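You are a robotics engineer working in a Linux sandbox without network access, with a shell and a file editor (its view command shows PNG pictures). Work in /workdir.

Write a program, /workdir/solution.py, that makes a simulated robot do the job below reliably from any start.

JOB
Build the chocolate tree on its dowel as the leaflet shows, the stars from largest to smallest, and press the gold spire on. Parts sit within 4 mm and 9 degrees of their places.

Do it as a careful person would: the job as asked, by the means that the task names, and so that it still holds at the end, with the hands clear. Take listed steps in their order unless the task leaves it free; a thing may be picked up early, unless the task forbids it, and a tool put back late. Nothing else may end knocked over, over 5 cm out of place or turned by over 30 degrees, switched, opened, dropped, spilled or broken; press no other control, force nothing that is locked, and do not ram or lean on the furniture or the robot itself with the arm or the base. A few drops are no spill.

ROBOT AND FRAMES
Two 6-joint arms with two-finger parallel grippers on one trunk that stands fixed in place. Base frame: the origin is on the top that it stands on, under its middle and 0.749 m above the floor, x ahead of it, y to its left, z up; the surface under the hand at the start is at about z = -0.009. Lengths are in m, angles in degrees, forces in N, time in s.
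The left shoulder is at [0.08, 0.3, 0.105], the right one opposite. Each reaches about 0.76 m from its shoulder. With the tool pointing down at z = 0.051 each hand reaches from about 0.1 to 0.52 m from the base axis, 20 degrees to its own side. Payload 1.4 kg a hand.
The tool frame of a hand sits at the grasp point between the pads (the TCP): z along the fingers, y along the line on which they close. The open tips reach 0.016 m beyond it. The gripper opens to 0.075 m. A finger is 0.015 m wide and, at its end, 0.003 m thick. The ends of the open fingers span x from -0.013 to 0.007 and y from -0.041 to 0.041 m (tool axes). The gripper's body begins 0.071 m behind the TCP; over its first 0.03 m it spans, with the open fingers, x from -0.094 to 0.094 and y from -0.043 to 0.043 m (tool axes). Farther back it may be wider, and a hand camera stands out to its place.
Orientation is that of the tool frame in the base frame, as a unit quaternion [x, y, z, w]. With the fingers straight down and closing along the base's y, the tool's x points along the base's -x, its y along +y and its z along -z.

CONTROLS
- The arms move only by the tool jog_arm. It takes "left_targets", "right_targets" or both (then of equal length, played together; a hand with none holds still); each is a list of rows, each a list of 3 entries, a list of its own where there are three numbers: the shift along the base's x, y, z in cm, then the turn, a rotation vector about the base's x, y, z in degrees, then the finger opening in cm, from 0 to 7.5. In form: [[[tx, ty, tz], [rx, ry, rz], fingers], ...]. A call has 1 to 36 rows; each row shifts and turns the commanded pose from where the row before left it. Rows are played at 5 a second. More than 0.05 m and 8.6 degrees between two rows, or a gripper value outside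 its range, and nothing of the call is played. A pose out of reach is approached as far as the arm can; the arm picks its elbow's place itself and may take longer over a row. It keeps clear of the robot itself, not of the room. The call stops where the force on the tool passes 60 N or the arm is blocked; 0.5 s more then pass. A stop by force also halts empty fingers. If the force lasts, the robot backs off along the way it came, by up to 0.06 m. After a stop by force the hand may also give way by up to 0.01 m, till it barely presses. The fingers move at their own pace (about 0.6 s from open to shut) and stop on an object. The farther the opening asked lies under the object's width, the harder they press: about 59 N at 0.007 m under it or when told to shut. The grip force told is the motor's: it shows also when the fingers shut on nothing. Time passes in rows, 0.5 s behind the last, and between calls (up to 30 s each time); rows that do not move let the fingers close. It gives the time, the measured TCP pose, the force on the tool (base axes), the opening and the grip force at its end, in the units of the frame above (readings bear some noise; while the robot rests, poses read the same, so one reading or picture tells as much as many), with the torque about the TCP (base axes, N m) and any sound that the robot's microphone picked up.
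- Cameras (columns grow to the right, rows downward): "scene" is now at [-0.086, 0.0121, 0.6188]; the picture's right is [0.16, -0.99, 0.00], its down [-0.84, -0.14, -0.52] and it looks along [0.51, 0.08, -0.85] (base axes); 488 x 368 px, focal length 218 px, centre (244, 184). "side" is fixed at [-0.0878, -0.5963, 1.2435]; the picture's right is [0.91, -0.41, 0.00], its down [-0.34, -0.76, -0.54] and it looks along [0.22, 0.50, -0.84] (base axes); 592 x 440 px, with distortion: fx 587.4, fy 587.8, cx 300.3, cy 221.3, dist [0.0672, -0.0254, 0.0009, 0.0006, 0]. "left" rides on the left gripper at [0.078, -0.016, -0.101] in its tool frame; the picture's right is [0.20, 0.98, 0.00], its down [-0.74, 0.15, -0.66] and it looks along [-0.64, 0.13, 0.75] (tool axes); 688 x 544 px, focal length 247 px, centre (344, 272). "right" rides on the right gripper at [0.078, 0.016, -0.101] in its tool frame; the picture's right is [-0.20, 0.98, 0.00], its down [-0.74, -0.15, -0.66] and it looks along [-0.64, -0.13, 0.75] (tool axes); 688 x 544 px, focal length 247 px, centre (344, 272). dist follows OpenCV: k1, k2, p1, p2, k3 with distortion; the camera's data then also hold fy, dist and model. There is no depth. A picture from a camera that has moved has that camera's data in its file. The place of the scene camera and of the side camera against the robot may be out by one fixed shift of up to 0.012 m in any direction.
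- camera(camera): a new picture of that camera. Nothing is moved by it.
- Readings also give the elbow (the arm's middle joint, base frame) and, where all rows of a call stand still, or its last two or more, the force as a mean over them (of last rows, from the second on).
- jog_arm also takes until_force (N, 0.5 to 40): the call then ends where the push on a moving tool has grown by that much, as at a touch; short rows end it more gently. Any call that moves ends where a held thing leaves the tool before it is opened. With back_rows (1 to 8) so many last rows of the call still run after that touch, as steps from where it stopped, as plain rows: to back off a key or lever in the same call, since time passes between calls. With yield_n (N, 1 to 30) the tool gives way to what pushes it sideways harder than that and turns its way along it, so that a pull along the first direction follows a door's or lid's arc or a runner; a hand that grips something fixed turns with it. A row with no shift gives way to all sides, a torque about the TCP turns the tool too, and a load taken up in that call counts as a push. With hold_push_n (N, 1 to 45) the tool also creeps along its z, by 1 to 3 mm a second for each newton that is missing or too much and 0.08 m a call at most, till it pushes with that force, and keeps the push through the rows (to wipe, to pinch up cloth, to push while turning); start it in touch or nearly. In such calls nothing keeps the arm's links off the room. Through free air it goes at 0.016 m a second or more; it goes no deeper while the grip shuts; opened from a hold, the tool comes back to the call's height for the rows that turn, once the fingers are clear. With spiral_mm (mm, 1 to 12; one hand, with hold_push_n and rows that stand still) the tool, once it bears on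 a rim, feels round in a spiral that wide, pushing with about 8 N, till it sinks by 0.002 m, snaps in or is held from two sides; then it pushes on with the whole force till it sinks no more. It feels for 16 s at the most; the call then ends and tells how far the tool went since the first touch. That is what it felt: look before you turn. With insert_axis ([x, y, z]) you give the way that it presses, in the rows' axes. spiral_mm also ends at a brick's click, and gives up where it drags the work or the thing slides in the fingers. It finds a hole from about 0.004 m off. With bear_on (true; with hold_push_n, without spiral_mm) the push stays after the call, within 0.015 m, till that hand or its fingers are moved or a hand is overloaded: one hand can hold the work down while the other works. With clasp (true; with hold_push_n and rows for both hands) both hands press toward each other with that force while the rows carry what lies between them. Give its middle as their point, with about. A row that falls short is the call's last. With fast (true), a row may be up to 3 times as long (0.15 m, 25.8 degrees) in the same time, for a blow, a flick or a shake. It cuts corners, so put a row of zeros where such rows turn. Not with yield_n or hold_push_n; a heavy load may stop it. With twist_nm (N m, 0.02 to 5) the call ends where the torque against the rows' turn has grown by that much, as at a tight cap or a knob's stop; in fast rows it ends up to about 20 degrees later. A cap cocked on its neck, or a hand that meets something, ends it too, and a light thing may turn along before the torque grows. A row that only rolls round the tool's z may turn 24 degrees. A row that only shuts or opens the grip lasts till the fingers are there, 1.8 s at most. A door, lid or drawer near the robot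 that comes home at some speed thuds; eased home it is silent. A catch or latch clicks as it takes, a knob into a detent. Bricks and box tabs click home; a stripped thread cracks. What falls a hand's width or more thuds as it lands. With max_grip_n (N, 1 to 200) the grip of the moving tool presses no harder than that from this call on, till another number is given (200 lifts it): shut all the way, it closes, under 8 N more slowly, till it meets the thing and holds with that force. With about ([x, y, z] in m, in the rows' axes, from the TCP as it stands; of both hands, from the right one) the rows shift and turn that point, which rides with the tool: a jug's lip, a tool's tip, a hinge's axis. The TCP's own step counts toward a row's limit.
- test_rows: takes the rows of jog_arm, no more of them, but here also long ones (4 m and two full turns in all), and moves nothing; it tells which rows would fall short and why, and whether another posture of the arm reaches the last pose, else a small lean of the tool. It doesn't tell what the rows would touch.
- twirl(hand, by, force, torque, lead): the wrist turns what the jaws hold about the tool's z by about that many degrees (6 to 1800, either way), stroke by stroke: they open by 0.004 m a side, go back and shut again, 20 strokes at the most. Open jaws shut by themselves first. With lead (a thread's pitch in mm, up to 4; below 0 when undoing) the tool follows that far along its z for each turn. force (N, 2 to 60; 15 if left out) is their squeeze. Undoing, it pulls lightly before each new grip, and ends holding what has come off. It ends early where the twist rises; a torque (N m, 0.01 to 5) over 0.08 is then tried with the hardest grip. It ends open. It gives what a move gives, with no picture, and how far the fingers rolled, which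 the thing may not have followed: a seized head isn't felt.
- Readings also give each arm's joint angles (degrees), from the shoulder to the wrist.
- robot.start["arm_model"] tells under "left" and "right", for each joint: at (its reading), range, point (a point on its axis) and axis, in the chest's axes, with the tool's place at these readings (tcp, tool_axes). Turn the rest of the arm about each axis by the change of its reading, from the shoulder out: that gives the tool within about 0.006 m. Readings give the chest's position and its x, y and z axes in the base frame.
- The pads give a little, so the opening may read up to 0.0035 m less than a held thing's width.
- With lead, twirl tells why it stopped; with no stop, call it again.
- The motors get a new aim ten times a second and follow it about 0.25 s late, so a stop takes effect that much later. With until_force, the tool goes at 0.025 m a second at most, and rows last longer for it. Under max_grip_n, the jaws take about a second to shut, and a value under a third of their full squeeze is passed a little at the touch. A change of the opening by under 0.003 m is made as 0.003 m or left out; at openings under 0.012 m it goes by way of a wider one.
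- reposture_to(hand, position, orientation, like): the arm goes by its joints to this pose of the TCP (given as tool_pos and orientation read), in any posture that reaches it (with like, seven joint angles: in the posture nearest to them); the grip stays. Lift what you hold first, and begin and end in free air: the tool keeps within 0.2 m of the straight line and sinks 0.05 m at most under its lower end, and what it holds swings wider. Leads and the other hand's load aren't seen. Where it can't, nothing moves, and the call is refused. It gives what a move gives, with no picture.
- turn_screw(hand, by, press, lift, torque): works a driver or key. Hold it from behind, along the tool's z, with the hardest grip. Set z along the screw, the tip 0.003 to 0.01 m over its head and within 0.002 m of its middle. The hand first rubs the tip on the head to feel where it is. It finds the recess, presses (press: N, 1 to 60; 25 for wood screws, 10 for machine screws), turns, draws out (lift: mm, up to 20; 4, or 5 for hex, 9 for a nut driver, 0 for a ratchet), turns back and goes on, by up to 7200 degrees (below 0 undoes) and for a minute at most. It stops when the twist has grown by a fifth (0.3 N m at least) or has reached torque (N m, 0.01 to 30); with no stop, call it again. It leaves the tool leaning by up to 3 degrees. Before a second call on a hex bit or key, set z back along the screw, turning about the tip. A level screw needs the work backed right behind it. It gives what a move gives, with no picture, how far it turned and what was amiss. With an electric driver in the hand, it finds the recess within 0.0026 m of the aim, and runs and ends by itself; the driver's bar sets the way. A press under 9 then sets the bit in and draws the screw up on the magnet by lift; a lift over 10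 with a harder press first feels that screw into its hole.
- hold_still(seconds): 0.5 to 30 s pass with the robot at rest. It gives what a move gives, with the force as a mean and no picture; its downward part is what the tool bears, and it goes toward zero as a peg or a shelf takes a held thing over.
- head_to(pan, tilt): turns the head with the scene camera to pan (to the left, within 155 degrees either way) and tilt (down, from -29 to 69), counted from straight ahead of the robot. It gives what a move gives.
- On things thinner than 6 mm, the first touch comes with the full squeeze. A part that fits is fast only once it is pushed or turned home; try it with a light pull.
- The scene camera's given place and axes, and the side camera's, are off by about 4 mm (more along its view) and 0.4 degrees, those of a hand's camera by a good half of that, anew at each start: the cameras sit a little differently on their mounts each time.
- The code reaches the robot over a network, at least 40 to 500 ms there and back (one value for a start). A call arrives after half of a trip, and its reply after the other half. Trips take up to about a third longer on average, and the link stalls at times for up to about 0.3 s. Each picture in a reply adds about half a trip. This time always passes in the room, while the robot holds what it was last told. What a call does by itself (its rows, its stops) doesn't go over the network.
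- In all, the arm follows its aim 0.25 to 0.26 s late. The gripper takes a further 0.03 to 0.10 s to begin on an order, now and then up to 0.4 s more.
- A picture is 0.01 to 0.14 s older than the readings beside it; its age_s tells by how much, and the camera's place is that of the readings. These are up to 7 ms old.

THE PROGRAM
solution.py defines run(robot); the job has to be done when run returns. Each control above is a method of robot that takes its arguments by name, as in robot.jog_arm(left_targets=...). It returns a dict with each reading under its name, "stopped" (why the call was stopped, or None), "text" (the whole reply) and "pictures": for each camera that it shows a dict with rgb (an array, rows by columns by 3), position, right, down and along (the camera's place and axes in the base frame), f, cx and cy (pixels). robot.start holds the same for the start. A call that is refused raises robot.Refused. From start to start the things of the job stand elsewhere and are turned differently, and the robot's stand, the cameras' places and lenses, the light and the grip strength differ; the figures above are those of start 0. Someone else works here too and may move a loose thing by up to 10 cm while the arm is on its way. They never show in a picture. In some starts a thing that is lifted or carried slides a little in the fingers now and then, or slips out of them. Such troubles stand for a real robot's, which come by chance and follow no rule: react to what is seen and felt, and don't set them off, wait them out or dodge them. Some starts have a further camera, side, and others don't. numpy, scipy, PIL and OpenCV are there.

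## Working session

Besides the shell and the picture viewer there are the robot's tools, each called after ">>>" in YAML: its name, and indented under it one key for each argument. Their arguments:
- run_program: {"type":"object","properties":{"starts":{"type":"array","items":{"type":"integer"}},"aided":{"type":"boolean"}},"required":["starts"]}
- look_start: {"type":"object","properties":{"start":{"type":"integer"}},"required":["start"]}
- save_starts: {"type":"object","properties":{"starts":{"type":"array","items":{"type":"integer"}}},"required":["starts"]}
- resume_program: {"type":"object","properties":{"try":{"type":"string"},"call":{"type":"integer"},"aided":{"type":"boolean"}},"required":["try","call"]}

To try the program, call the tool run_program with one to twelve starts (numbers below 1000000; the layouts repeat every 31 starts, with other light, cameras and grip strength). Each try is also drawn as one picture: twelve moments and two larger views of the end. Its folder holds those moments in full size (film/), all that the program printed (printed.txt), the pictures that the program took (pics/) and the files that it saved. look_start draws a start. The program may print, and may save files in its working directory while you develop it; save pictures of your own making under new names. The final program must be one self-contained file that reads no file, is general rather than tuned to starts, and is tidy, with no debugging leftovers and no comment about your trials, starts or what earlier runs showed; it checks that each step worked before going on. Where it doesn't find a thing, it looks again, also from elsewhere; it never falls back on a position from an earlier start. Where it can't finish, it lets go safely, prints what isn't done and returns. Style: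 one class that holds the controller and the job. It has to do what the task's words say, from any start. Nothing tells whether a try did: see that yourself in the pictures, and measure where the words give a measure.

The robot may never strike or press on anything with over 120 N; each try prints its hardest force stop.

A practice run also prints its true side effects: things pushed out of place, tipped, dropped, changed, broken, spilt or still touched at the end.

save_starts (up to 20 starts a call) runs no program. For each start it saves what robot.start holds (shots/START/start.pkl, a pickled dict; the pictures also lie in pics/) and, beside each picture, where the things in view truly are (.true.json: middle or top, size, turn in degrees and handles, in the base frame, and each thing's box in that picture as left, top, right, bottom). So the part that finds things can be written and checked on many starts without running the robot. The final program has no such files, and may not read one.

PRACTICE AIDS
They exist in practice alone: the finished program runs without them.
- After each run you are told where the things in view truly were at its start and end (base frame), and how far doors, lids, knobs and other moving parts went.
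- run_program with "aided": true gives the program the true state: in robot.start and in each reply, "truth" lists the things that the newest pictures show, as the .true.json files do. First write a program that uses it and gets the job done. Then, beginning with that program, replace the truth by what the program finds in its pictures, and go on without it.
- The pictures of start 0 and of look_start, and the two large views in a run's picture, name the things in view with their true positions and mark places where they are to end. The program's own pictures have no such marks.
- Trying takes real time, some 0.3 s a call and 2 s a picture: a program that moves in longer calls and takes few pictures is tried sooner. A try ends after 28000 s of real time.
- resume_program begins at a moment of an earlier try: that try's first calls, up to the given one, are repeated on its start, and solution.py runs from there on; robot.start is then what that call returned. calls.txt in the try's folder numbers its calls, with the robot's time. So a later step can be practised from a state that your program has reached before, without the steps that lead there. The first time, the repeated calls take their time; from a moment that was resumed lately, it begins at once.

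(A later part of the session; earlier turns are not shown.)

View /workdir/runs/078_start294/film.png

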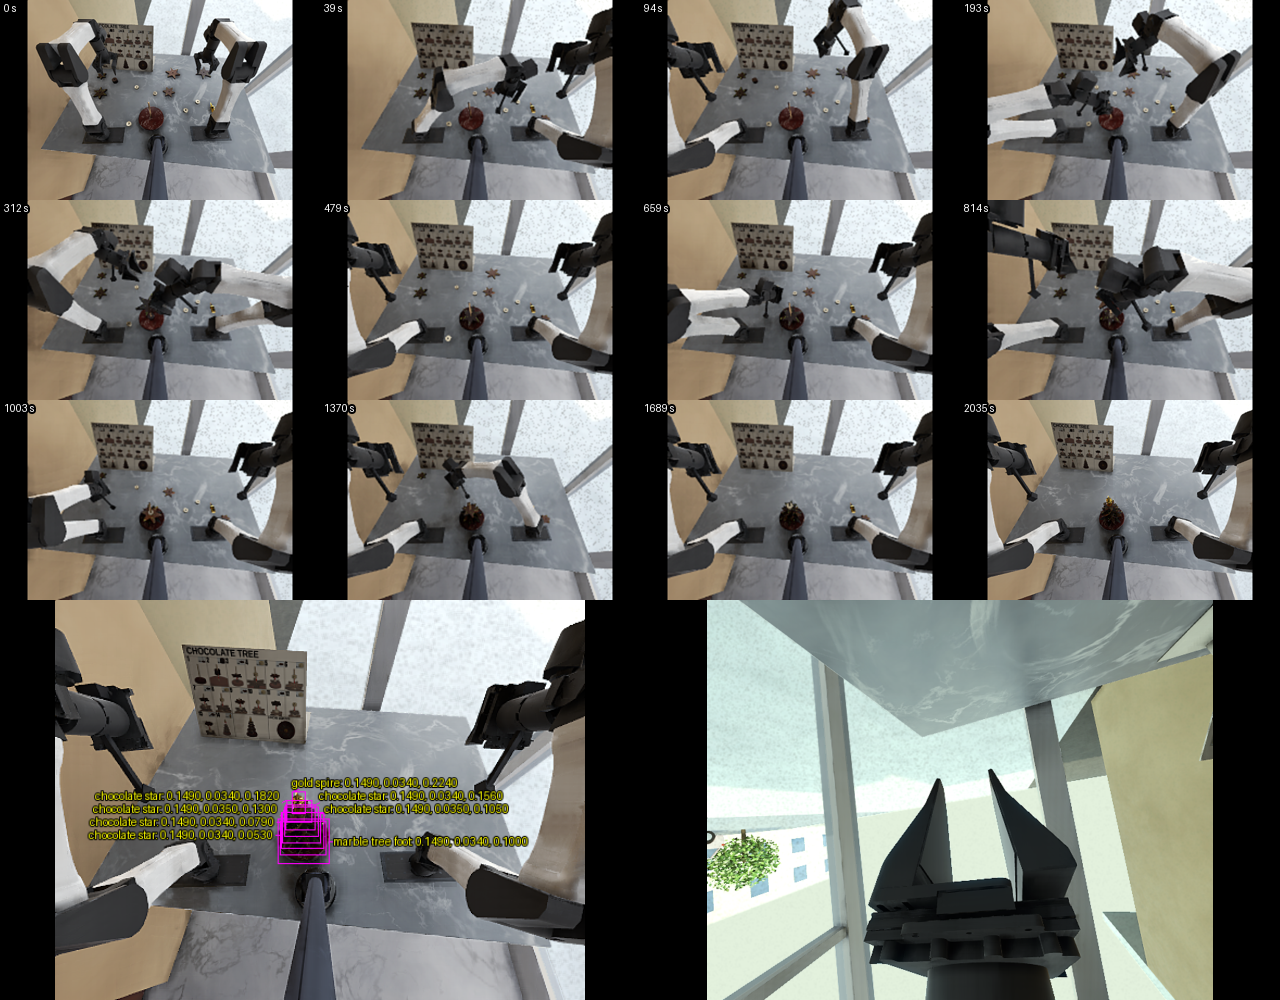

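>>> run_program:
  starts: [298,299,300,301,302,303,304,305,306,307,308,309]

```text
start 298: the program ran to its end; ended at 1422 s after 982 calls; force stops 0; side effects: none; picture: runs/079_start298/film.png
truly, at the start (base frame, m): marble tree foot middle [0.368, -0.041, 0.103], turned -96.0 degrees; chocolate trunk middle [0.29, 0.157, 0.013], turned 138.0 degrees; chocolate star middle [0.487, -0.3, 0.006], turned 138.0 degrees; white chocolate ring middle [0.509, 0.042, 0.007], turned -80.0 degrees; chocolate star middle [0.257, 0.373, 0.006], turned -58.0 degrees; white chocolate ring middle [0.2, -0.158, 0.007], turned 13.0 degrees; chocolate star middle [0.467, 0.383, 0.006], turned -81.0 degrees; white chocolate ring middle [0.293, -0.433, 0.007], turned -151.0 degrees; chocolate star middle [0.498, -0.126, 0.006], turned -100.0 degrees; white chocolate ring middle [0.2, -0.098, 0.007], turned 157.0 degrees; chocolate star middle [0.195, 0.173, 0.006], turned -25.0 degrees; white chocolate ring middle [0.461, 0.215, 0.007], turned 76.0 degrees; chocolate star middle [0.286, -0.346, 0.006], turned -55.0 degrees; gold spire middle [0.244, 0.017, 0.013], turned -28.0 degrees; chocolate tree leaflet middle [0.682, 0.185, 0.132], turned -99.0 degrees
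truly, at the end (base frame, m): marble tree foot middle [0.368, -0.04, 0.103], turned -96.0 degrees; chocolate trunk middle [0.368, -0.04, 0.037], turned 148.0 degrees; chocolate star middle [0.368, -0.04, 0.056], turned -170.0 degrees; white chocolate ring middle [0.368, -0.04, 0.069], turned -86.0 degrees; chocolate star middle [0.368, -0.04, 0.082], turned 160.0 degrees; white chocolate ring middle [0.368, -0.041, 0.121], turned 23.0 degrees; chocolate star middle [0.368, -0.04, 0.108], turned -110.0 degrees; white chocolate ring middle [0.368, -0.04, 0.172], turned -80.0 degrees; chocolate star middle [0.368, -0.041, 0.133], turned -80.0 degrees; white chocolate ring middle [0.368, -0.04, 0.095], turned 167.0 degrees; chocolate star middle [0.369, -0.04, 0.159], turned -50.0 degrees; white chocolate ring middle [0.368, -0.04, 0.146], turned 26.0 degrees; chocolate star middle [0.368, -0.04, 0.185], turned -20.0 degrees; gold spire middle [0.368, -0.04, 0.226], turned -138.0 degrees
Trouble: the star 1 slipped out of the fingers.
Trouble: the star 2 isn't where it was.

start 299: the program ran to its end; ended at 1345 s after 940 calls; force stops 0; side effects: none; picture: runs/079_start299/film.png
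truly, at the start (base frame, m): marble tree foot middle [0.285, -0.012, 0.101], turned -93.0 degrees; chocolate trunk middle [0.104, 0.122, 0.011], turned -107.0 degrees; chocolate star middle [0.436, -0.348, 0.004], turned -41.0 degrees; white chocolate ring middle [0.466, 0.299, 0.005], turned 166.0 degrees; chocolate star middle [0.329, 0.148, 0.004], turned -91.0 degrees; white chocolate ring middle [0.144, -0.232, 0.005], turned -98.0 degrees; chocolate star middle [0.222, 0.372, 0.004], turned -45.0 degrees; white chocolate ring middle [0.421, -0.114, 0.005], turned 72.0 degrees; chocolate star middle [0.27, -0.195, 0.004], turned -94.0 degrees; white chocolate ring middle [0.156, -0.067, 0.005], turned 155.0 degrees; chocolate star middle [0.208, 0.226, 0.004], turned -84.0 degrees; white chocolate ring middle [0.457, 0.085, 0.005], turned -34.0 degrees; chocolate star middle [0.297, -0.458, 0.004], turned -85.0 degrees; gold spire middle [0.433, -0.002, 0.011], turned 65.0 degrees; chocolate tree leaflet middle [0.604, 0.242, 0.13], turned -90.0 degrees
truly, at the end (base frame, m): marble tree foot middle [0.284, -0.011, 0.101], turned -93.0 degrees; chocolate trunk middle [0.284, -0.011, 0.035], turned -162.0 degrees; chocolate star middle [0.284, -0.012, 0.054], turned 20.0 degrees; white chocolate ring middle [0.284, -0.012, 0.17], turned 107.0 degrees; chocolate star middle [0.284, -0.012, 0.08], turned -131.0 degrees; white chocolate ring middle [0.285, -0.011, 0.144], turned -104.0 degrees; chocolate star middle [0.284, -0.012, 0.105], turned 139.0 degrees; chocolate star middle [0.285, -0.012, 0.131], turned -70.0 degrees; chocolate star middle [0.284, -0.011, 0.157], turned -100.0 degrees; white chocolate ring middle [0.284, -0.011, 0.118], turned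 -56.0 degrees; chocolate star middle [0.284, -0.012, 0.183], turned 50.0 degrees; gold spire middle [0.284, -0.011, 0.224], turned 109.0 degrees; chocolate tree leaflet middle [0.604, 0.242, 0.13], turned -90.0 degrees
Trouble: the ring didn't go onto the dowel.

start 300: the program ran to its end; ended at 1158 s after 962 calls; force stops 0; side effects: none; picture: runs/079_start300/film.png
truly, at the start (base frame, m): marble tree foot middle [0.169, 0.067, 0.098], turned -14.0 degrees; chocolate trunk middle [0.215, 0.217, 0.008], turned -115.0 degrees; chocolate star middle [0.326, -0.419, 0.001], turned 37.0 degrees; white chocolate ring middle [0.429, 0.234, 0.002], turned -8.0 degrees; chocolate star middle [0.345, 0.037, 0.001], turned -30.0 degrees; white chocolate ring middle [0.244, -0.216, 0.002], turned 34.0 degrees; chocolate star middle [0.293, 0.4, 0.001], turned 67.0 degrees; white chocolate ring middle [0.463, -0.19, 0.002], turned -57.0 degrees; chocolate star middle [0.372, -0.143, 0.001], turned -94.0 degrees; white chocolate ring middle [0.253, -0.278, 0.002], turned 121.0 degrees; chocolate star middle [0.433, 0.437, 0.001], turned 113.0 degrees; white chocolate ring middle [0.518, 0.089, 0.002], turned -93.0 degrees; chocolate star middle [0.123, -0.14, 0.001], turned -89.0 degrees; gold spire middle [0.587, -0.008, 0.008], turned -159.0 degrees; chocolate tree leaflet middle [0.669, 0.258, 0.127], turned -94.0 degrees
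truly, at the end (base frame, m): marble tree foot middle [0.168, 0.068, 0.098], turned -14.0 degrees; chocolate trunk middle [0.168, 0.068, 0.032], turned -130.0 degrees; chocolate star middle [0.167, 0.068, 0.051], turned 160.0 degrees; white chocolate ring middle [0.168, 0.068, 0.09], turned -67.0 degrees; chocolate star middle [0.167, 0.068, 0.077], turned 10.0 degrees; white chocolate ring middle [0.168, 0.068, 0.064], turned 88.0 degrees; chocolate star middle [0.168, 0.069, 0.103], turned -80.0 degrees; white chocolate ring middle [0.168, 0.069, 0.167], turned 14.0 degrees; chocolate star middle [0.168, 0.069, 0.128], turned -110.0 degrees; white chocolate ring middle [0.168, 0.068, 0.141], turned 155.0 degrees; chocolate star middle [0.168, 0.069, 0.154], turned 40.0 degrees; white chocolate ring middle [0.168, 0.068, 0.116], turned -153.0 degrees; chocolate star middle [0.168, 0.069, 0.18], turned -169.0 degrees; gold spire middle [0.168, 0.068, 0.221], turned -125.0 degrees
Trouble: the ring isn't where it was.
Trouble: the ring isn't where it was.

start 301: the program ran to its end; ended at 1165 s after 1071 calls; force stops 0; side effects: none; picture: runs/079_start301/film.png
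truly, at the start (base frame, m): marble tree foot middle [0.382, 0.022, 0.095], turned -174.0 degrees; chocolate trunk middle [0.252, 0.269, 0.005], turned -28.0 degrees; chocolate star middle [0.512, -0.312, -0.002], turned -172.0 degrees; white chocolate ring middle [0.28, 0.162, -0.001], turned -9.0 degrees; chocolate star middle [0.385, 0.205, -0.002], turned 72.0 degrees; white chocolate ring middle [0.273, -0.19, -0.001], turned 112.0 degrees; chocolate star middle [0.288, 0.39, -0.002], turned 157.0 degrees; white chocolate ring middle [0.346, -0.269, -0.001], turned 16.0 degrees; chocolate star middle [0.431, -0.189, -0.002], turned 174.0 degrees; white chocolate ring middle [0.108, -0.109, -0.001], turned 145.0 degrees; chocolate star middle [0.079, 0.157, -0.002], turned -82.0 degrees; white chocolate ring middle [0.478, 0.318, -0.001], turned 86.0 degrees; chocolate star middle [0.396, -0.413, -0.002], turned 55.0 degrees; gold spire middle [0.159, 0.047, 0.006], turned -143.0 degrees; chocolate tree leaflet middle [0.611, 0.385, 0.125], turned -86.0 degrees
truly, at the end (base frame, m): marble tree foot middle [0.162, 0.172, 0.095], turned -166.0 degrees; chocolate trunk middle [0.161, 0.173, 0.029], turned -31.0 degrees; chocolate star middle [0.162, 0.172, 0.048], turned -91.0 degrees; white chocolate ring middle [0.162, 0.172, 0.061], turned 1.0 degrees; chocolate star middle [0.162, 0.172, 0.074], turned 55.0 degrees; white chocolate ring middle [0.162, 0.173, 0.139], turned 126.0 degrees; chocolate star middle [0.162, 0.172, 0.1], turned -158.0 degrees; white chocolate ring middle [0.346, -0.269, -0.001], turned 16.0 degrees; chocolate star middle [0.162, 0.173, 0.126], turned -126.0 degrees; white chocolate ring middle [0.162, 0.172, 0.087], turned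 105.0 degrees; chocolate star middle [0.058, 0.157, -0.002], turned -81.0 degrees; white chocolate ring middle [0.162, 0.173, 0.113], turned -8.0 degrees; chocolate star middle [0.396, -0.413, -0.002], turned 55.0 degrees; gold spire middle [0.155, 0.048, 0.005], turned 140.0 degrees; chocolate tree leaflet middle [0.611, 0.385, 0.125], turned -86.0 degrees
Trouble: the star 2 drooped in the fingers.
Trouble: the star 2 didn't go onto the dowel.
Trouble: the star 3 didn't go onto the dowel.
Trouble: the left arm has no clear way.
Trouble: the left arm has no clear way.
Trouble: the left arm has no clear way.
Trouble: the ring didn't go onto the dowel.
Trouble: the fingers can't get at the star 5.
Trouble: the fingers can't get at the star 5.
Trouble: the fingers can't get at the star 5.
Trouble: the fingers can't get at the star 5.
Trouble: the fingers can't get at the star 5.
Trouble: the fingers can't get at the star 5.
Trouble: the fingers can't get at the star 5.
Trouble: the fingers can't get at the star 5.
Trouble: the fingers can't get at the star 5.
Trouble: the fingers can't get at the star 5.
Trouble: the fingers can't get at the star 5.
Trouble: the fingers can't get at the star 5.
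Not done: these parts aren't on the tree: star 5, ring, star 6, spire

start 302: the program ran to its end; ended at 1103 s after 1025 calls; force stops 0; side effects: none; picture: runs/079_start302/film.png
truly, at the start (base frame, m): marble tree foot middle [0.361, -0.008, 0.099], turned -96.0 degrees; chocolate trunk middle [0.074, 0.137, 0.009], turned -76.0 degrees; chocolate star middle [0.369, -0.247, 0.002], turned 29.0 degrees; white chocolate ring middle [0.363, 0.474, 0.003], turned 74.0 degrees; chocolate star middle [0.306, 0.311, 0.002], turned 20.0 degrees; white chocolate ring middle [0.25, 0.143, 0.003], turned -118.0 degrees; chocolate star middle [0.177, 0.486, 0.002], turned -81.0 degrees; white chocolate ring middle [0.108, -0.014, 0.003], turned 10.0 degrees; chocolate star middle [0.549, 0.065, 0.002], turned 156.0 degrees; white chocolate ring middle [0.215, -0.115, 0.003], turned 108.0 degrees; chocolate star middle [0.368, 0.562, 0.002], turned 115.0 degrees; white chocolate ring middle [0.213, 0.02, 0.003], turned 176.0 degrees; chocolate star middle [0.112, -0.173, 0.002], turned 66.0 degrees; gold spire middle [0.348, 0.201, 0.009], turned 4.0 degrees; chocolate tree leaflet middle [0.56, 0.356, 0.129], turned -89.0 degrees
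truly, at the end (base frame, m): marble tree foot middle [0.362, -0.008, 0.099], turned -96.0 degrees; chocolate trunk middle [0.361, -0.008, 0.033], turned -157.0 degrees; chocolate star middle [0.361, -0.008, 0.052], turned 41.0 degrees; white chocolate ring middle [0.362, -0.008, 0.169], turned -6.0 degrees; chocolate star middle [0.361, -0.007, 0.078], turned -109.0 degrees; white chocolate ring middle [0.362, -0.008, 0.117], turned -152.0 degrees; chocolate star middle [0.361, -0.007, 0.104], turned -139.0 degrees; white chocolate ring middle [0.362, -0.008, 0.143], turned 125.0 degrees; chocolate star middle [0.361, -0.008, 0.13], turned 132.0 degrees; white chocolate ring middle [0.361, -0.007, 0.091], turned 133.0 degrees; chocolate star middle [0.362, -0.008, 0.156], turned 42.0 degrees; white chocolate ring middle [0.361, -0.008, 0.065], turned -158.0 degrees; chocolate star middle [0.361, -0.007, 0.182], turned -169.0 degrees; gold spire middle [0.362, -0.008, 0.222], turned -150.0 degrees; chocolate tree leaflet middle [0.56, 0.356, 0.129], turned -89.0 degrees

start 303: the program ran to its end; ended at 1084 s after 922 calls; force stops 0; side effects: none; picture: runs/079_start303/film.png
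truly, at the start (base frame, m): marble tree foot middle [0.32, 0.053, 0.099], turned -82.0 degrees; chocolate trunk middle [0.183, 0.275, 0.009], turned -8.0 degrees; chocolate star middle [0.323, -0.21, 0.002], turned 166.0 degrees; white chocolate ring middle [0.488, 0.292, 0.003], turned -177.0 degrees; chocolate star middle [0.309, 0.288, 0.002], turned 74.0 degrees; white chocolate ring middle [0.395, -0.083, 0.003], turned 32.0 degrees; chocolate star middle [0.361, 0.517, 0.002], turned -148.0 degrees; white chocolate ring middle [0.339, -0.089, 0.003], turned 64.0 degrees; chocolate star middle [0.137, 0.039, 0.002], turned -61.0 degrees; white chocolate ring middle [0.332, -0.323, 0.003], turned 2.0 degrees; chocolate star middle [0.469, 0.122, 0.002], turned 102.0 degrees; white chocolate ring middle [0.437, 0.039, 0.003], turned 178.0 degrees; chocolate star middle [0.52, -0.215, 0.002], turned 79.0 degrees; gold spire middle [0.43, 0.275, 0.01], turned -114.0 degrees; chocolate tree leaflet middle [0.63, 0.332, 0.129], turned -88.0 degrees
truly, at the end (base frame, m): marble tree foot middle [0.321, 0.054, 0.099], turned -82.0 degrees; chocolate trunk middle [0.321, 0.054, 0.033], turned -78.0 degrees; chocolate star middle [0.32, 0.053, 0.052], turned 160.0 degrees; white chocolate ring middle [0.32, 0.053, 0.143], turned 127.0 degrees; chocolate star middle [0.32, 0.053, 0.078], turned 70.0 degrees; white chocolate ring middle [0.32, 0.053, 0.117], turned 52.0 degrees; chocolate star middle [0.32, 0.053, 0.104], turned 100.0 degrees; white chocolate ring middle [0.321, 0.054, 0.091], turned 84.0 degrees; chocolate star middle [0.321, 0.053, 0.13], turned 10.0 degrees; white chocolate ring middle [0.321, 0.054, 0.169], turned 66.0 degrees; chocolate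 star middle [0.32, 0.054, 0.156], turned 100.0 degrees; white chocolate ring middle [0.321, 0.053, 0.065], turned 123.0 degrees; chocolate star middle [0.32, 0.053, 0.182], turned 131.0 degrees; gold spire middle [0.321, 0.054, 0.223], turned 130.0 degrees; chocolate tree leaflet middle [0.63, 0.332, 0.129], turned -88.0 degrees

start 304: the program ran to its end; ended at 1023 s after 926 calls; force stops 0; side effects: none; picture: runs/079_start304/film.png
truly, at the start (base frame, m): marble tree foot middle [0.331, -0.082, 0.102], turned 78.0 degrees; chocolate trunk middle [0.233, 0.063, 0.012], turned 178.0 degrees; chocolate star middle [0.111, -0.478, 0.005], turned 31.0 degrees; white chocolate ring middle [0.498, -0.161, 0.006], turned -99.0 degrees; chocolate star middle [0.453, 0.082, 0.005], turned 86.0 degrees; white chocolate ring middle [0.317, -0.257, 0.006], turned -61.0 degrees; chocolate star middle [0.224, 0.323, 0.005], turned -45.0 degrees; white chocolate ring middle [0.499, -0.107, 0.006], turned -50.0 degrees; chocolate star middle [0.426, -0.337, 0.005], turned 114.0 degrees; white chocolate ring middle [0.318, -0.458, 0.006], turned 5.0 degrees; chocolate star middle [0.458, 0.205, 0.005], turned 168.0 degrees; white chocolate ring middle [0.548, -0.258, 0.006], turned -80.0 degrees; chocolate star middle [0.106, -0.077, 0.005], turned -173.0 degrees; gold spire middle [0.244, -0.242, 0.012], turned 159.0 degrees; chocolate tree leaflet middle [0.642, 0.089, 0.131], turned -90.0 degrees
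truly, at the end (base frame, m): marble tree foot middle [0.332, -0.081, 0.102], turned 78.0 degrees; chocolate trunk middle [0.332, -0.08, 0.036], turned 142.0 degrees; chocolate star middle [0.332, -0.081, 0.055], turned -168.0 degrees; white chocolate ring middle [0.331, -0.08, 0.119], turned -73.0 degrees; chocolate star middle [0.332, -0.081, 0.081], turned 42.0 degrees; white chocolate ring middle [0.331, -0.08, 0.094], turned -20.0 degrees; chocolate star middle [0.331, -0.08, 0.107], turned -108.0 degrees; white chocolate ring middle [0.332, -0.08, 0.068], turned -67.0 degrees; chocolate star middle [0.332, -0.08, 0.132], turned 162.0 degrees; white chocolate ring middle [0.332, -0.081, 0.171], turned 90.0 degrees; chocolate star middle [0.331, -0.081, 0.158], turned 132.0 degrees; white chocolate ring middle [0.332, -0.08, 0.145], turned -26.0 degrees; chocolate star middle [0.331, -0.081, 0.184], turned -78.0 degrees; gold spire middle [0.332, -0.081, 0.225], turned -148.0 degrees

start 305: the program ran to its end; ended at 1249 s after 1064 calls; force stops 0; side effects: none; picture: runs/079_start305/film.png
truly, at the start (base frame, m): marble tree foot middle [0.194, -0.079, 0.095], turned 92.0 degrees; chocolate trunk middle [0.282, 0.067, 0.005], turned -42.0 degrees; chocolate star middle [0.442, -0.389, -0.002], turned -177.0 degrees; white chocolate ring middle [0.336, 0.178, -0.001], turned -129.0 degrees; chocolate star middle [0.554, -0.173, -0.002], turned -79.0 degrees; white chocolate ring middle [0.381, -0.069, -0.001], turned 100.0 degrees; chocolate star middle [0.248, 0.327, -0.002], turned -157.0 degrees; white chocolate ring middle [0.656, -0.167, -0.001], turned 165.0 degrees; chocolate star middle [0.379, -0.178, -0.002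], turned -162.0 degrees; white chocolate ring middle [0.317, -0.367, -0.001], turned 155.0 degrees; chocolate star middle [0.416, 0.274, -0.002], turned -4.0 degrees; white chocolate ring middle [0.526, 0.179, -0.001], turned -133.0 degrees; chocolate star middle [0.21, -0.351, -0.002], turned 102.0 degrees; gold spire middle [0.328, -0.291, 0.005], turned -9.0 degrees; chocolate tree leaflet middle [0.671, 0.211, 0.125], turned -88.0 degrees
truly, at the end (base frame, m): marble tree foot middle [0.195, -0.082, 0.095], turned 92.0 degrees; chocolate trunk middle [0.196, -0.082, 0.029], turned -59.0 degrees; chocolate star middle [0.196, -0.082, 0.048], turned -60.0 degrees; white chocolate ring middle [0.196, -0.083, 0.087], turned -113.0 degrees; chocolate star middle [0.195, -0.083, 0.074], turned -91.0 degrees; white chocolate ring middle [0.195, -0.083, 0.061], turned 75.0 degrees; chocolate star middle [0.195, -0.082, 0.1], turned 59.0 degrees; white chocolate ring middle [0.195, -0.082, 0.165], turned -135.0 degrees; chocolate star middle [0.195, -0.082, 0.126], turned -151.0 degrees; white chocolate ring middle [0.195, -0.083, 0.113], turned -130.0 degrees; chocolate star middle [0.195, -0.082, 0.152], turned -121.0 degrees; white chocolate ring middle [0.195, -0.082, 0.139], turned 156.0 degrees; chocolate star middle [0.196, -0.083, 0.178], turned -91.0 degrees; gold spire middle [0.195, -0.082, 0.218], turned 90.0 degrees
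Trouble: the star 2 drooped in the fingers.

start 306: the program ran to its end; ended at 1075 s after 990 calls; force stops 0; side effects: none; picture: runs/079_start306/film.png
truly, at the start (base frame, m): marble tree foot middle [0.292, -0.026, 0.101], turned 78.0 degrees; chocolate trunk middle [0.457, -0.065, 0.011], turned 27.0 degrees; chocolate star middle [0.559, -0.273, 0.004], turned -85.0 degrees; white chocolate ring middle [0.251, 0.169, 0.005], turned -16.0 degrees; chocolate star middle [0.393, 0.171, 0.004], turned -88.0 degrees; white chocolate ring middle [0.182, 0.129, 0.005], turned -177.0 degrees; chocolate star middle [0.243, 0.313, 0.004], turned 148.0 degrees; white chocolate ring middle [0.351, -0.449, 0.005], turned 73.0 degrees; chocolate star middle [0.318, -0.19, 0.004], turned -113.0 degrees; white chocolate ring middle [0.338, -0.299, 0.005], turned 149.0 degrees; chocolate star middle [0.463, 0.361, 0.004], turned 85.0 degrees; white chocolate ring middle [0.502, 0.23, 0.005], turned 164.0 degrees; chocolate star middle [0.125, -0.179, 0.004], turned -128.0 degrees; gold spire middle [0.447, -0.146, 0.012], turned 28.0 degrees; chocolate tree leaflet middle [0.646, 0.182, 0.131], turned -94.0 degrees
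truly, at the end (base frame, m): marble tree foot middle [0.29, -0.028, 0.101], turned 77.0 degrees; chocolate star middle [0.29, -0.028, 0.054], turned -40.0 degrees; white chocolate ring middle [0.289, -0.028, 0.093], turned -27.0 degrees; chocolate star middle [0.289, -0.028, 0.08], turned -131.0 degrees; white chocolate ring middle [0.29, -0.028, 0.067], turned 158.0 degrees; chocolate star middle [0.29, -0.029, 0.106], turned 19.0 degrees; white chocolate ring middle [0.289, -0.028, 0.171], turned 168.0 degrees; chocolate star middle [0.289, -0.028, 0.132], turned -131.0 degrees; white chocolate ring middle [0.29, -0.028, 0.119], turned -161.0 degrees; chocolate star middle [0.289, -0.028, 0.158], turned 19.0 degrees; white chocolate ring middle [0.289, -0.028, 0.145], turned 115.0 degrees; chocolate star middle [0.29, -0.028, 0.184], turned -71.0 degrees; gold spire middle [0.29, -0.028, 0.225], turned 118.0 degrees
Trouble: the star 1 isn't where it was.

start 307: the program ran to its end; ended at 1305 s after 1118 calls; force stops 0; side effects: none; picture: runs/079_start307/film.png
truly, at the start (base frame, m): marble tree foot middle [0.292, 0.346, 0.094], turned -6.0 degrees; chocolate trunk middle [0.166, 0.195, 0.003], turned -58.0 degrees; chocolate star middle [0.241, -0.225, -0.004], turned 141.0 degrees; white chocolate ring middle [0.532, 0.401, -0.003], turned -48.0 degrees; chocolate star middle [0.65, 0.386, -0.004], turned -128.0 degrees; white chocolate ring middle [0.426, 0.226, -0.003], turned -5.0 degrees; chocolate star middle [0.45, 0.563, -0.004], turned 16.0 degrees; white chocolate ring middle [0.372, 0.184, -0.003], turned -5.0 degrees; chocolate star middle [0.31, 0.03, -0.004], turned -175.0 degrees; white chocolate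 ring middle [0.208, -0.008, -0.003], turned 121.0 degrees; chocolate star middle [0.451, 0.069, -0.004], turned -74.0 degrees; white chocolate ring middle [0.501, -0.021, -0.003], turned -94.0 degrees; chocolate star middle [0.046, -0.124, -0.004], turned 31.0 degrees; gold spire middle [0.437, -0.052, 0.004], turned 84.0 degrees; chocolate tree leaflet middle [0.768, 0.177, 0.123], turned -131.0 degrees
truly, at the end (base frame, m): marble tree foot middle [0.293, 0.346, 0.094], turned -6.0 degrees; chocolate trunk middle [0.294, 0.346, 0.027], turned -78.0 degrees; chocolate star middle [0.293, 0.346, 0.046], turned -100.0 degrees; white chocolate ring middle [0.293, 0.346, 0.111], turned -53.0 degrees; chocolate star middle [0.294, 0.345, 0.072], turned 171.0 degrees; white chocolate ring middle [0.293, 0.346, 0.059], turned -36.0 degrees; chocolate star middle [0.293, 0.346, 0.098], turned -40.0 degrees; white chocolate ring middle [0.294, 0.346, 0.085], turned 20.0 degrees; chocolate star middle [0.294, 0.345, 0.124], turned -130.0 degrees; white chocolate ring middle [0.294, 0.346, 0.137], turned -169.0 degrees; chocolate star middle [0.294, 0.345, 0.149], turned -40.0 degrees; white chocolate ring middle [0.293, 0.346, 0.162], turned -55.0 degrees; chocolate star middle [0.293, 0.346, 0.175], turned -132.0 degrees; gold spire middle [0.293, 0.346, 0.217], turned -101.0 degrees
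Trouble: the spire slipped out of the fingers.

start 308: the program ran to its end; ended at 1229 s after 989 calls; force stops 0; side effects: none; picture: runs/079_start308/film.png
truly, at the start (base frame, m): marble tree foot middle [0.377, 0.009, 0.097], turned -104.0 degrees; chocolate trunk middle [0.23, 0.122, 0.007], turned 108.0 degrees; chocolate star middle [0.36, -0.426, 0.0], turned -45.0 degrees; white chocolate ring middle [0.477, 0.305, 0.001], turned 61.0 degrees; chocolate star middle [0.402, 0.204, 0.0], turned -82.0 degrees; white chocolate ring middle [0.201, -0.09, 0.001], turned -68.0 degrees; chocolate star middle [0.272, 0.429, 0.0], turned -64.0 degrees; white chocolate ring middle [0.38, -0.299, 0.001], turned 28.0 degrees; chocolate star middle [0.379, -0.169, 0.0], turned 67.0 degrees; white chocolate ring middle [0.092, -0.18, 0.001], turned 61.0 degrees; chocolate star middle [0.211, 0.275, 0.0], turned 3.0 degrees; white chocolate ring middle [0.501, 0.221, 0.001], turned 62.0 degrees; chocolate star middle [0.276, -0.234, 0.0], turned -98.0 degrees; gold spire middle [0.532, -0.114, 0.008], turned -45.0 degrees; chocolate tree leaflet middle [0.635, 0.326, 0.127], turned -91.0 degrees
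truly, at the end (base frame, m): marble tree foot middle [0.378, 0.009, 0.097], turned -104.0 degrees; chocolate trunk middle [0.378, 0.009, 0.031], turned 93.0 degrees; chocolate star middle [0.378, 0.009, 0.05], turned 10.0 degrees; white chocolate ring middle [0.378, 0.008, 0.141], turned 21.0 degrees; chocolate star middle [0.378, 0.009, 0.076], turned -139.0 degrees; white chocolate ring middle [0.378, 0.009, 0.063], turned -31.0 degrees; chocolate star middle [0.378, 0.009, 0.102], turned -169.0 degrees; white chocolate ring middle [0.379, 0.009, 0.115], turned 67.0 degrees; chocolate star middle [0.378, 0.009, 0.128], turned 41.0 degrees; white chocolate ring middle [0.378, 0.009, 0.167], turned 141.0 degrees; chocolate star middle [0.379, 0.009, 0.154], turned -48.0 degrees; white chocolate ring middle [0.378, 0.009, 0.089], turned 22.0 degrees; chocolate star middle [0.378, 0.009, 0.18], turned -79.0 degrees; gold spire middle [0.378, 0.009, 0.221], turned -132.0 degrees; chocolate tree leaflet middle [0.635, 0.326, 0.127], turned -91.0 degrees

start 309: the program ran to its end; ended at 1333 s after 1010 calls; force stops 0; side effects: none; picture: runs/079_start309/film.png
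truly, at the start (base frame, m): marble tree foot middle [0.369, -0.043, 0.095], turned -86.0 degrees; chocolate trunk middle [0.138, -0.124, 0.005], turned 170.0 degrees; chocolate star middle [0.412, -0.315, -0.002], turned -93.0 degrees; white chocolate ring middle [0.394, 0.372, -0.001], turned -53.0 degrees; chocolate star middle [0.412, 0.147, -0.002], turned -61.0 degrees; white chocolate ring middle [0.466, -0.169, -0.001], turned -85.0 degrees; chocolate star middle [0.215, 0.295, -0.002], turned 162.0 degrees; white chocolate ring middle [0.522, -0.245, -0.001], turned -115.0 degrees; chocolate star middle [0.607, -0.156, -0.002], turned 178.0 degrees; white chocolate ring middle [0.584, -0.273, -0.001], turned -133.0 degrees; chocolate star middle [0.471, 0.328, -0.002], turned -170.0 degrees; white chocolate ring middle [0.525, -0.033, -0.001], turned 56.0 degrees; chocolate star middle [0.351, -0.459, -0.002], turned -1.0 degrees; gold spire middle [0.504, -0.103, 0.006], turned 158.0 degrees; chocolate tree leaflet middle [0.658, 0.197, 0.125], turned -90.0 degrees
truly, at the end (base frame, m): marble tree foot middle [0.369, -0.043, 0.095], turned -86.0 degrees; chocolate trunk middle [0.369, -0.042, 0.029], turned -137.0 degrees; chocolate star middle [0.369, -0.042, 0.048], turned -48.0 degrees; white chocolate ring middle [0.369, -0.042, 0.165], turned -118.0 degrees; chocolate star middle [0.369, -0.043, 0.074], turned -78.0 degrees; white chocolate ring middle [0.369, -0.042, 0.087], turned -62.0 degrees; chocolate star middle [0.369, -0.042, 0.1], turned 132.0 degrees; white chocolate ring middle [0.369, -0.043, 0.113], turned -59.0 degrees; chocolate star middle [0.369, -0.043, 0.126], turned 162.0 degrees; white chocolate ring middle [0.369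, -0.042, 0.139], turned -78.0 degrees; chocolate star middle [0.368, -0.042, 0.152], turned 132.0 degrees; white chocolate ring middle [0.369, -0.042, 0.061], turned 35.0 degrees; chocolate star middle [0.369, -0.043, 0.178], turned 42.0 degrees; gold spire middle [0.369, -0.043, 0.219], turned -124.0 degrees
Trouble: the star 2 isn't where it was.
Trouble: the star 5 slipped out of the fingers.
```

```bash
cd /workdir && cat src/e_job.py
```

```text
    # ------------------------------------------------------------ the steps of the job

    def confirm(self, arm, thing):
        """Looks at a thing from where the arm is; raises if it isn't there."""
        if id(thing) not in self.look(arm).fits:
            if thing.holder is self.table:
                thing.misses += 1
                self.inspect(arm, thing, 2)
            raise RuntimeError(f"the {thing.name} isn't where it was")

    def confirm_tree(self, planned, *viewers):
        """Looks at the tree and gives the views; raises if it isn't seen on the place that was planned with."""
        views = [self.look(arm) for arm in viewers if arm]
        if not any(id(thing) in view.fits for view in views for thing in [self.foot] + self.stack):
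            self.foot.misses += 1
        if self.foot.misses or norm(self.dowel(0) - planned) > 15 * MM:
            raise RuntimeError("the tree isn't where it was")
        return views

    def grasp(self, arm, part):
        """Shuts the fingers on a part; tells whether they found it as wide as it is."""
        self.fingers(arm, 0, max_grip_n=GENTLE)
        for _ in range(4):
            gap = arm.gap
            self.fingers(arm, 0)
            if gap - arm.gap < 0.5 * MM:
                break
        return -8 * MM < arm.gap - grip_width(part.name) < (9 if part.name == "spire" else 3) * MM

    def tighten(self, arm, star):
        """A star juts out and needs a firm grip, which is built up for as long as the chocolate doesn't give."""

        def width():
            return arm.gap + PAD_GIVE * self.reply[arm.name + "_gripper_force"]

        whole, force = width(), GENTLE + 2
        while force < self.firmness * (1 if self.limp(star) else 1 + star.droops / 4):
            self.fingers(arm, 0, max_grip_n=1.07 * force)
            if whole - width() > 0.55 * MM:
                self.fingers(arm, 0, max_grip_n=force)
                star.shape = squashed(star.shape, self.held_pose(star)[1, :3], 1 - width() / whole)
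                self.firmness = min(self.firmness, 0.9 * force)
                break
            force *= 1.07
        arm.held_gap = arm.gap

    def take_over(self, arm, part, held):
        """Notes a part as held; the fingers have centred it, and may have turned it if it lay askew."""
        skew = abs(held[1, 2])
        held[1, 3] = 0
        arm.load, arm.held_gap = part, arm.gap
        self.assign(part, arm, held, [MM, 0.5 * MM, MM, DEG + skew / 3, 1.5 * DEG, DEG + skew / 2])

    def take(self, part, way):
        """Brings the fingers down round a part and shuts them."""
        arm, name = way.arm, part.name

        def goal(lift):
            return self.grip_at(part, self.pose(part), lift, way.heading, way.tilt)

        arm.opening = way.opening
        self.travel(arm, goal(way.hover))
        planned = goal(0)
        self.confirm(arm, part)
        room = self.clearance(arm, self.solve(arm, goal(0))[None], arm.opening, None, [part], False)[0]
        if norm(goal(0)[:3, 3] - planned[:3, 3]) > 15 * MM or room < 0:
            raise RuntimeError(f"things have moved round the {name}")
        above = (25 * MM if name == "spire" else part.shape.height) + 3 * MM
        self.glide(arm, goal(above))
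        self.settle(arm, goal(above), MM)
        self.confirm(arm, part)
        self.settle(arm, goal(above))
        self.glide(arm, goal(MM), 8 * MM)
        self.settle(arm, goal(0), 0.8 * MM, tries=3)
        held = inverse(self.tool(arm)) @ self.pose(part)
        if self.tool(arm)[2, 3] > goal(5 * MM)[2, 3] or not self.grasp(arm, part):
            self.fingers(arm, way.opening)
            self.glide(arm, goal(way.hover))
            self.loosen(part, self.leeway(part) / 2)
            raise self.snag(arm, arm.q, f"got no grip on the {name}")
        self.take_over(arm, part, held)

    def pick(self, part, way):
        """Takes a part up; a star that droops is set straight back, to be taken in a better way."""
        arm = way.arm
        self.take(part, way)
        if part.name in STARS:
            self.tighten(arm, part)
        tool = self.rise(arm, way.hover)
        self.check_load(arm)
        if self.hangs(part) and not self.limp(part):
            part.droops += 1
            self.lay(arm, tool)
            raise RuntimeError(f"the {part.name} drooped in the fingers")

    def check_load(self, arm, mate=None):
        """Looks at the part in the fingers; a star that no camera sees there has drooped."""
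        seen = any(id(arm.load) in self.look(viewer).fits for viewer in (arm, mate) if viewer)
        if not seen and arm.load.name in STARS:
            arm.load.misses += 2

    def well_held(self, part):
        """Whether a part in the fingers is still seen, and much as it was taken."""
        slide = self.state[part.error.at]
        return part.misses < 2 and norm(slide[:3]) < 15 * MM and norm(slide[3:]) < 14 * DEG

    def hangs(self, part):
        return part.name in STARS and not self.well_held(part)

    def hold(self, part):
        """A part's pose in the fingers; one that has swung is turned back by what it is laid on."""
        return self.held_pose(part) if self.well_held(part) else part.rest

    def put_down(self, arm, spots=()):
        """Lays the held part on the table, on one of some spots or else on the best that is free."""
        part, known, options = arm.load, {}, []
        for spot in list(spots) + list(self.free_spots(part)[:60]):
            options.append((*self.relay(arm, part, self.hold(part), spot, known), spot))
            cost, heading, spot = min(options, key=lambda option: option[0])
            if cost < (20 if len(options) > 8 or len(options) == len(spots) else 0):
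                break
        if cost == np.inf:
            raise RuntimeError(f"no spot is free for the {part.name}")

        def goal(lift):
            return resting_pose(part.name, self.hold(part), spot + (self.level() + lift) * UP, heading)

        descent = [goal(HOVER + 20 * MM * (not self.well_held(part)))]
        if self.hangs(part):
            descent = levelling_arc(goal(0), 1.7 * part.shape.radius)[:-1]
        tree_known = not self.foot.misses
        self.travel(arm, descent[0])
        self.loosen(part, CREEP)
        self.look(arm)
        if tree_known and self.foot.misses or not self.roomy(arm, goal(0)):
            raise RuntimeError(f"the spot for the {part.name} isn't free")
        for tool in descent[1:]:
            self.glide(arm, tool)
        self.lay(arm, goal(0.3 * MM))

    def roomy(self, arm, tool):
        """Whether there is room to open the fingers round their load at a pose."""
        opening = open_width(arm.load.name)
        return self.clearance(arm, self.solve(arm, tool)[None], opening, arm.load, (), False)[0] > 2 * MM

    def lay(self, arm, tool):
        """Lowers the tool to a pose that has its load on the table, and leaves that there."""
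        self.glide(arm, moved(tool, 5 * MM * UP))
        self.settle(arm, tool, MM, tries=3)
        part, arm.load = arm.load, None
        rest = at_rest(part.name, self.tool(arm) @ self.hold(part))
        self.assign(part, self.table, rest, looseness(2 * MM, 3 * DEG * has_yaw(part.name, rest)))
        self.fingers(arm, open_width(part.name))
        self.glide(arm, moved(self.tool(arm), 0.6 * HOVER * UP))
        self.confirm(arm, part)

    def nudge(self, part):
        """Slides a part that can't be gripped where it lies a little way over the table."""
        arm, tool, stroke = self.nudging(part)
        self.fingers(arm, 0, max_grip_n=FIRM)
        self.travel(arm, moved(tool, HOVER * UP))
        self.confirm(arm, part)
        self.glide(arm, moved(tool, 3 * MM * UP))
        self.settle(arm, tool, MM, tries=3)
        self.glide(arm, moved(tool, stroke), 4 * MM)
        self.forget(part)
        self.glide(arm, moved(tool, 0.8 * stroke))
        self.rise(arm, HOVER)

    def offset(self, part):
        """Where a held part's hole is, from the dowel's tip."""
        return self.pose(part)[:3, 3] - self.dowel(DOWEL_TOP)

    def thread(self, arm):
        """Sets the held part on the dowel, lowers it and lets it go."""
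        part, self.snapped = arm.load, False
        _, first, last = self.threading(arm, part, self.hold(part))

        def goal(height):
            held = self.hold(part)
            tool = upright_pose(held, self.dowel(height), last, self.due_yaw(part.name))
            twist = np.interp(height, [self.lowest(part, held), entry_height(part.name)], [0, first - last])
            return tool @ held @ frame(axes=turn(twist * UP)) @ inverse(held)

        if not (self.draw_on if self.hangs(part) else self.set_on)(arm, goal):
            part.misses, part.droops = part.misses + 2, part.droops + 1
            self.withdraw(arm, 15 * MM, part.shape.radius * np.array([(0, 1.7), (1, 1.3), (1.9, 0)]))
            raise RuntimeError(f"the {part.name} didn't go onto the dowel")
        self.assign(part, arm, self.held_pose(part), CREEP)
        lowest = max(self.seat() + 1.5 * MM, self.lowest(part, self.hold(part)))
        now = DOWEL_TOP + self.offset(part)[2]
        for height in np.linspace(now, lowest, int(max(now - lowest, 0) / (30 * MM)) + 2)[1:]:
            self.bring(arm, goal(height), 1.2 * MM, 2)
            if DOWEL_TOP + self.offset(part)[2] > height + 5 * MM:
                break
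        self.leave_on_dowel(arm)

    def bring(self, arm, tool, tolerance=0.5 * MM, tries=5):
        """Takes the tool to a pose nearby, with the hole of its load going straight."""
        hole = self.hold(arm.load)[:3, 3]
        self.glide(arm, tool, 10 * MM, hole)
        self.settle(arm, tool, tolerance, hole, tries)

    def set_on(self, arm, goal):
        """Brings a part's hole down over the dowel's tip, watched from two sides; tells whether it is on."""
        part, planned, above = arm.load, self.dowel(0), DOWEL_TOP + 4 * MM
        self.travel(arm, goal(DOWEL_TOP + APPROACH))
        self.loosen(part, self.leeway(part))
        self.confirm_tree(planned, arm)
        mate = self.watch(arm)
        self.loosen(part, CREEP)
        self.check_load(arm, mate)
        if not self.well_held(part):
            return False
        allowance = 0 * UP
        for _ in range(5):
            for _ in range(4):
                self.bring(arm, goal(above))
                self.loosen(part, CREEP)
                self.confirm_tree(planned, arm, mate)
                if not self.well_held(part):
                    return False
                if norm(self.offset(part)[:2]) < 1.2 * MM and norm(self.pose(part)[:2, 2]) < 3 * DEG:
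                    break
            self.settle(arm, moved(goal(above), allowance), 0.5 * MM, self.hold(part)[:3, 3])
            self.glide(arm, moved(goal(entry_height(part.name)), allowance), 4 * MM)
            if self.entered(part, arm, mate):
                return True
            # The next try aims a little against the way that this one went astray.
            astray = self.offset(part) * [1, 1, 0]
            allowance = 0.6 * allowance - astray * min(0.6, 1.6 * MM / norm(astray))
            self.loosen(part, self.leeway(part) / 2)
        return False

    def draw_on(self, arm, goal):
        """Lays a hanging star level on the dowel's tip and draws its hole over that; tells whether it is on."""
        star, planned, tool, short = arm.load, self.dowel(0), goal(DOWEL_TOP), 9 * MM
        descent = levelling_arc(moved(tool, short * ahead_of(tool)), 0.866 * star.shape.radius - short)
        self.travel(arm, descent[0])
        self.confirm_tree(planned, arm)
        if self.well_held(star):
            return self.set_on(arm, goal)
        for tool in moved(descent[1:], self.dowel(0) - planned):
            self.glide(arm, tool, 8 * MM)
        self.assign(star, arm, star.rest, self.leeway(star) * [1, 1, 1, 0, 0, 0])
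        pivot = np.r_[np.cross(np.eye(3), star.rest[:3, 3] - PADS).T, np.eye(3)]
        for count, short in enumerate(np.arange(4, -7, -1.5) * MM):
            ways = pivot * ([1, 6, 1] if count else [5, 5, 5]) * DEG
            self.cov[star.error.at, star.error.at] += ways @ ways.T
            if id(star) in self.look(arm).fits and self.offset(star)[2] < -4.5 * MM:
                held = inverse(self.tool(arm)) @ moved(self.pose(star), self.offset(star) * [-1, -1, 0])
                self.assign(star, arm, swing(upright_tilt(star.rest) - upright_tilt(held)) @ held, CREEP)
                return True
            tool = moved(self.tool(arm), short * ahead_of(tool) - self.offset(star) * [1, 1, 0])
            self.glide(arm, tool, 2 * MM)
            self.settle(arm, tool, tries=3)
        return False

    def entered(self, part, *viewers):
        """Whether a held part is seen to have the dowel's tip in its hole; the spire's hole is a tight one."""
        self.loosen(part, 2 * CREEP)
        self.loosen(self.foot, looseness(0.7 * MM, 0, 0, 0))
        seen = [id(part) in self.look(arm).fits for arm in viewers if arm]
        *aside, height = self.offset(part)
        centred = norm(aside) < max(3 * MM, -0.7 * height)
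        return any(seen) and centred and height < (-0.7 if part.name == "spire" else -3.5) * MM

    def seat_on_dowel(self, part, yaw, doubt):
        """Notes a part as lying on the others on the dowel."""
        loose = part.name == "spire"
        axes = turn((yaw - heading_of(self.pose(self.foot)[:3, 0])) * UP)
        self.assign(part, self.foot, frame((self.seat() + 2 * MM * loose) * UP, axes),
                    looseness(0.3 * MM, doubt, (0.3 + loose) * MM, (0.3 + loose) * DEG))
        self.stack.append(part)

    def leave_on_dowel(self, arm):
        part, arm.load = arm.load, None
        self.seat_on_dowel(part, heading_of(self.pose(part)[:3, 0]), 3 * DEG)
        self.fingers(arm, open_width(part.name))
        self.loosen(self.foot, looseness(1.5 * MM, DEG, 0, 0))
        self.withdraw(arm)
        if id(part) not in self.look(arm).fits:
            self.forget(self.stack.pop())

    def seek(self, part):
        """Looks for a part that was last seen at the dowel: on the tree, and else on the table."""
        for arm in sorted(self.arms.values(), key=lambda a: norm(self.tool(a)[:3, 3] - self.dowel(self.seat()))):
            if arm.opening == 0:
                self.fingers(arm, open_width(part.name))
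                self.withdraw(arm)
            self.seat_on_dowel(part, self.due_yaw(part.name) or 0, 10 * DEG)
            if self.inspect(arm, part):
                self.stray = None
                return
            self.forget(self.stack.pop())
            self.park(arm)
        if not self.search(lambda: part.holder, 5):
            raise RuntimeError(f"the {part.name} is seen neither on the tree nor on the table")

    def askew(self, part):
        due = self.due_yaw(part.name)
        return due is not None and abs(wrap(yaw_of(self.pose(part)) - due, 60 * DEG)) > 5 * DEG

    def true_up(self, star):
        """Takes the topmost star by two tips again and turns it to its yaw."""
        self.park_both()
        ways = self.grips(star, self.pose(star), 0.6 * HOVER)
        if not ways:
            raise RuntimeError(f"the {star.name} can't be reached on the tree")
        way = min(ways, key=lambda w: w.cost + ((w.tilt - 40 * DEG) / (20 * DEG)) ** 2 + self.rng.uniform(0, 0.3))
        self.take(star, way)
        held = self.held_pose(self.stack.pop())
        tool = upright_pose(held, self.dowel(self.seat() + 1.5 * MM), way.heading, self.due_yaw(star.name))
        try:
            self.glide(way.arm, tool, 4 * MM, held[:3, 3])
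            self.settle(way.arm, tool, 1.2 * MM, held[:3, 3], 2)
        finally:
            if way.arm.load:
                self.leave_on_dowel(way.arm)

    def withdraw(self, arm, lift=3 * MM, ways=((0.06, 0.05), (0.06, 0.02), (0.04, 0.02), (0.02, 0.05))):
        """Lifts a hand a little and takes it away from the tree, by the first free one of some ways back and up."""
        self.glide(arm, moved(self.tool(arm), lift * UP))
        tool = self.tool(arm)
        for back, rise in ways:
            shift = rise * UP - back * ahead_of(tool)
            q = self.solve(arm, moved(tool, shift))
            if joint_room(q) > 2 * DEG and self.clearance(arm, q[None], arm.opening, None, [self.foot])[0] > 3 * MM:
                return self.glide(arm, moved(tool, shift))

    def press(self):
        """Lays the flat of a finger on the spire's tip and bears down, ever harder, until it snaps on."""
        spire = self.stack[-1]
        self.park_both()

        def tip():
            return apply(self.pose(spire), spire.shape.height * UP[None])[0]

        def goal(lift):
            return pressing_pose(tip() + lift * UP, heading)

        def confirm_spire():
            if id(spire) not in self.look(arm).fits or norm(self.dowel(0) - planned) > 15 * MM:
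                self.park(arm)
                self.foot.misses += 1
                self.forget(self.stack.pop())
                raise RuntimeError("the spire isn't where it was")

        planned, (arm, heading) = self.dowel(0), self.pressing(tip())
        self.fingers(arm, 0, max_grip_n=40)
        self.travel(arm, goal(APPROACH))
        confirm_spire()
        self.glide(arm, goal(6 * MM), 8 * MM)
        self.settle(arm, goal(6 * MM), MM, FLAT)
        self.look(arm)
        self.settle(arm, goal(6 * MM), MM, FLAT)
        self.glide(arm, goal(0), 3 * MM)
        rest, lead = arm.aim, press_lead(arm.side, arm.q)
        try:
            for force in np.arange(4, PRESS + 1, 4):
                self.drive(arm, [rest + force * lead] * 2)
                if self.snapped or self.reply[arm.name + "_contact_force"][2] > 52:
                    break
        finally:
            self.drive(arm, arm.aim + np.outer(eased(10), rest - 5 * lead - arm.aim))
            self.glide(arm, goal(APPROACH))
        self.loosen(spire, looseness(0, 0, 2 * MM, DEG))
        self.loosen(self.foot, looseness(1.5 * MM, DEG, 0, 0))
        confirm_spire()

    def next_part(self, name):
        """The part of a kind that lies nearest to the tree, if one is known."""
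        parts = [part for part in self.loose() if part.name == name]
        return min(parts, key=lambda t: norm(self.pose(t)[:3, 3] - self.dowel(0)), default=None)

    def add(self, name):
        """One try at getting a part nearer to its place on the tree."""
        arm = next((arm for arm in self.arms.values() if arm.load), None)
        spots = []
        if arm is None:
            part = self.search(lambda: self.next_part(name))
            if part is None:
                # It may lie askew or have been taken for another part, so all are made out afresh.
                self.fallen.add(name)
                for other in self.loose():
                    self.forget(other)
                raise RuntimeError(f"the {name} can't be found")
            self.park_both()
            way = self.plan(part)
            if way is None:
                return self.nudge(part)
            arm, spots = way.arm, way.spots
            self.pick(part, way)
        part = arm.load
        fit = (self.well_held(part) or self.limp(part)) and self.threading(arm, part, self.hold(part))[0] < np.inf
        if spots or not fit:
            self.put_down(arm, spots)
        else:
            self.thread(arm)

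    def get_bearings(self):
        """Finds the foot, calibrates both arms on it, and finds the parts."""
        self.overview(self.leaflet)
        self.overview(self.foot)
        self.territory.append(self.dowel(0))
        self.park_both()
        for arm in self.arms.values():
            for _ in range(10):
                if len(arm.views) < 6:
                    self.survey(self.survey_options(arm))
            self.park(arm)
        self.search(lambda: len(self.known()) == len(self.things), 8)

    def attempt(self, step, *arguments):
        """Does a step; tells whether it went without trouble."""
        try:
            step(*arguments)
            return True
        except (RuntimeError, self.robot.Refused) as trouble:
            print(f"Trouble: {trouble}.")
            return False

    def advance(self, tries):
        """One more try at the next step of the job."""
        if self.foot.misses:
            self.park_both()
            self.overview(self.foot)
        if self.stray and self.stray.holder is None:
            return self.seek(self.stray)
        self.stray = None
        if self.stack and tries < 4 and self.askew(self.stack[-1]) and not any(a.load for a in self.arms.values()):
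            self.true_up(self.stack[-1])
        elif len(self.stack) < len(ORDER):
            self.add(ORDER[len(self.stack)])
        else:
            self.press()

    def done(self):
        return len(self.stack) == len(ORDER) and self.snapped

    def finish(self):
        """Lays down what is still held, clears the hands and tells what is left to do."""
        for arm in self.arms.values():
            for _ in range(3):
                if arm.load is not None:
                    self.attempt(self.put_down, arm)
            if len(arm.views):
                self.attempt(self.park, arm)
        if len(self.stack) < len(ORDER):
            print("Not done: these parts aren't on the tree:", ", ".join(ORDER[len(self.stack):]))
        elif not self.snapped:
            print("Not done: the spire is on the dowel, but hasn't snapped home.")

    def run(self):
        if any(self.attempt(self.get_bearings) for _ in range(3)):
            tries = height = 0
            while not self.done() and tries < 12:
                self.attempt(self.advance, tries)
                tries = 0 if len(self.stack) > height else tries + 1
                height = max(height, len(self.stack))
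        self.finish()


def run(robot):
    ChocolateTree(robot).run()
```

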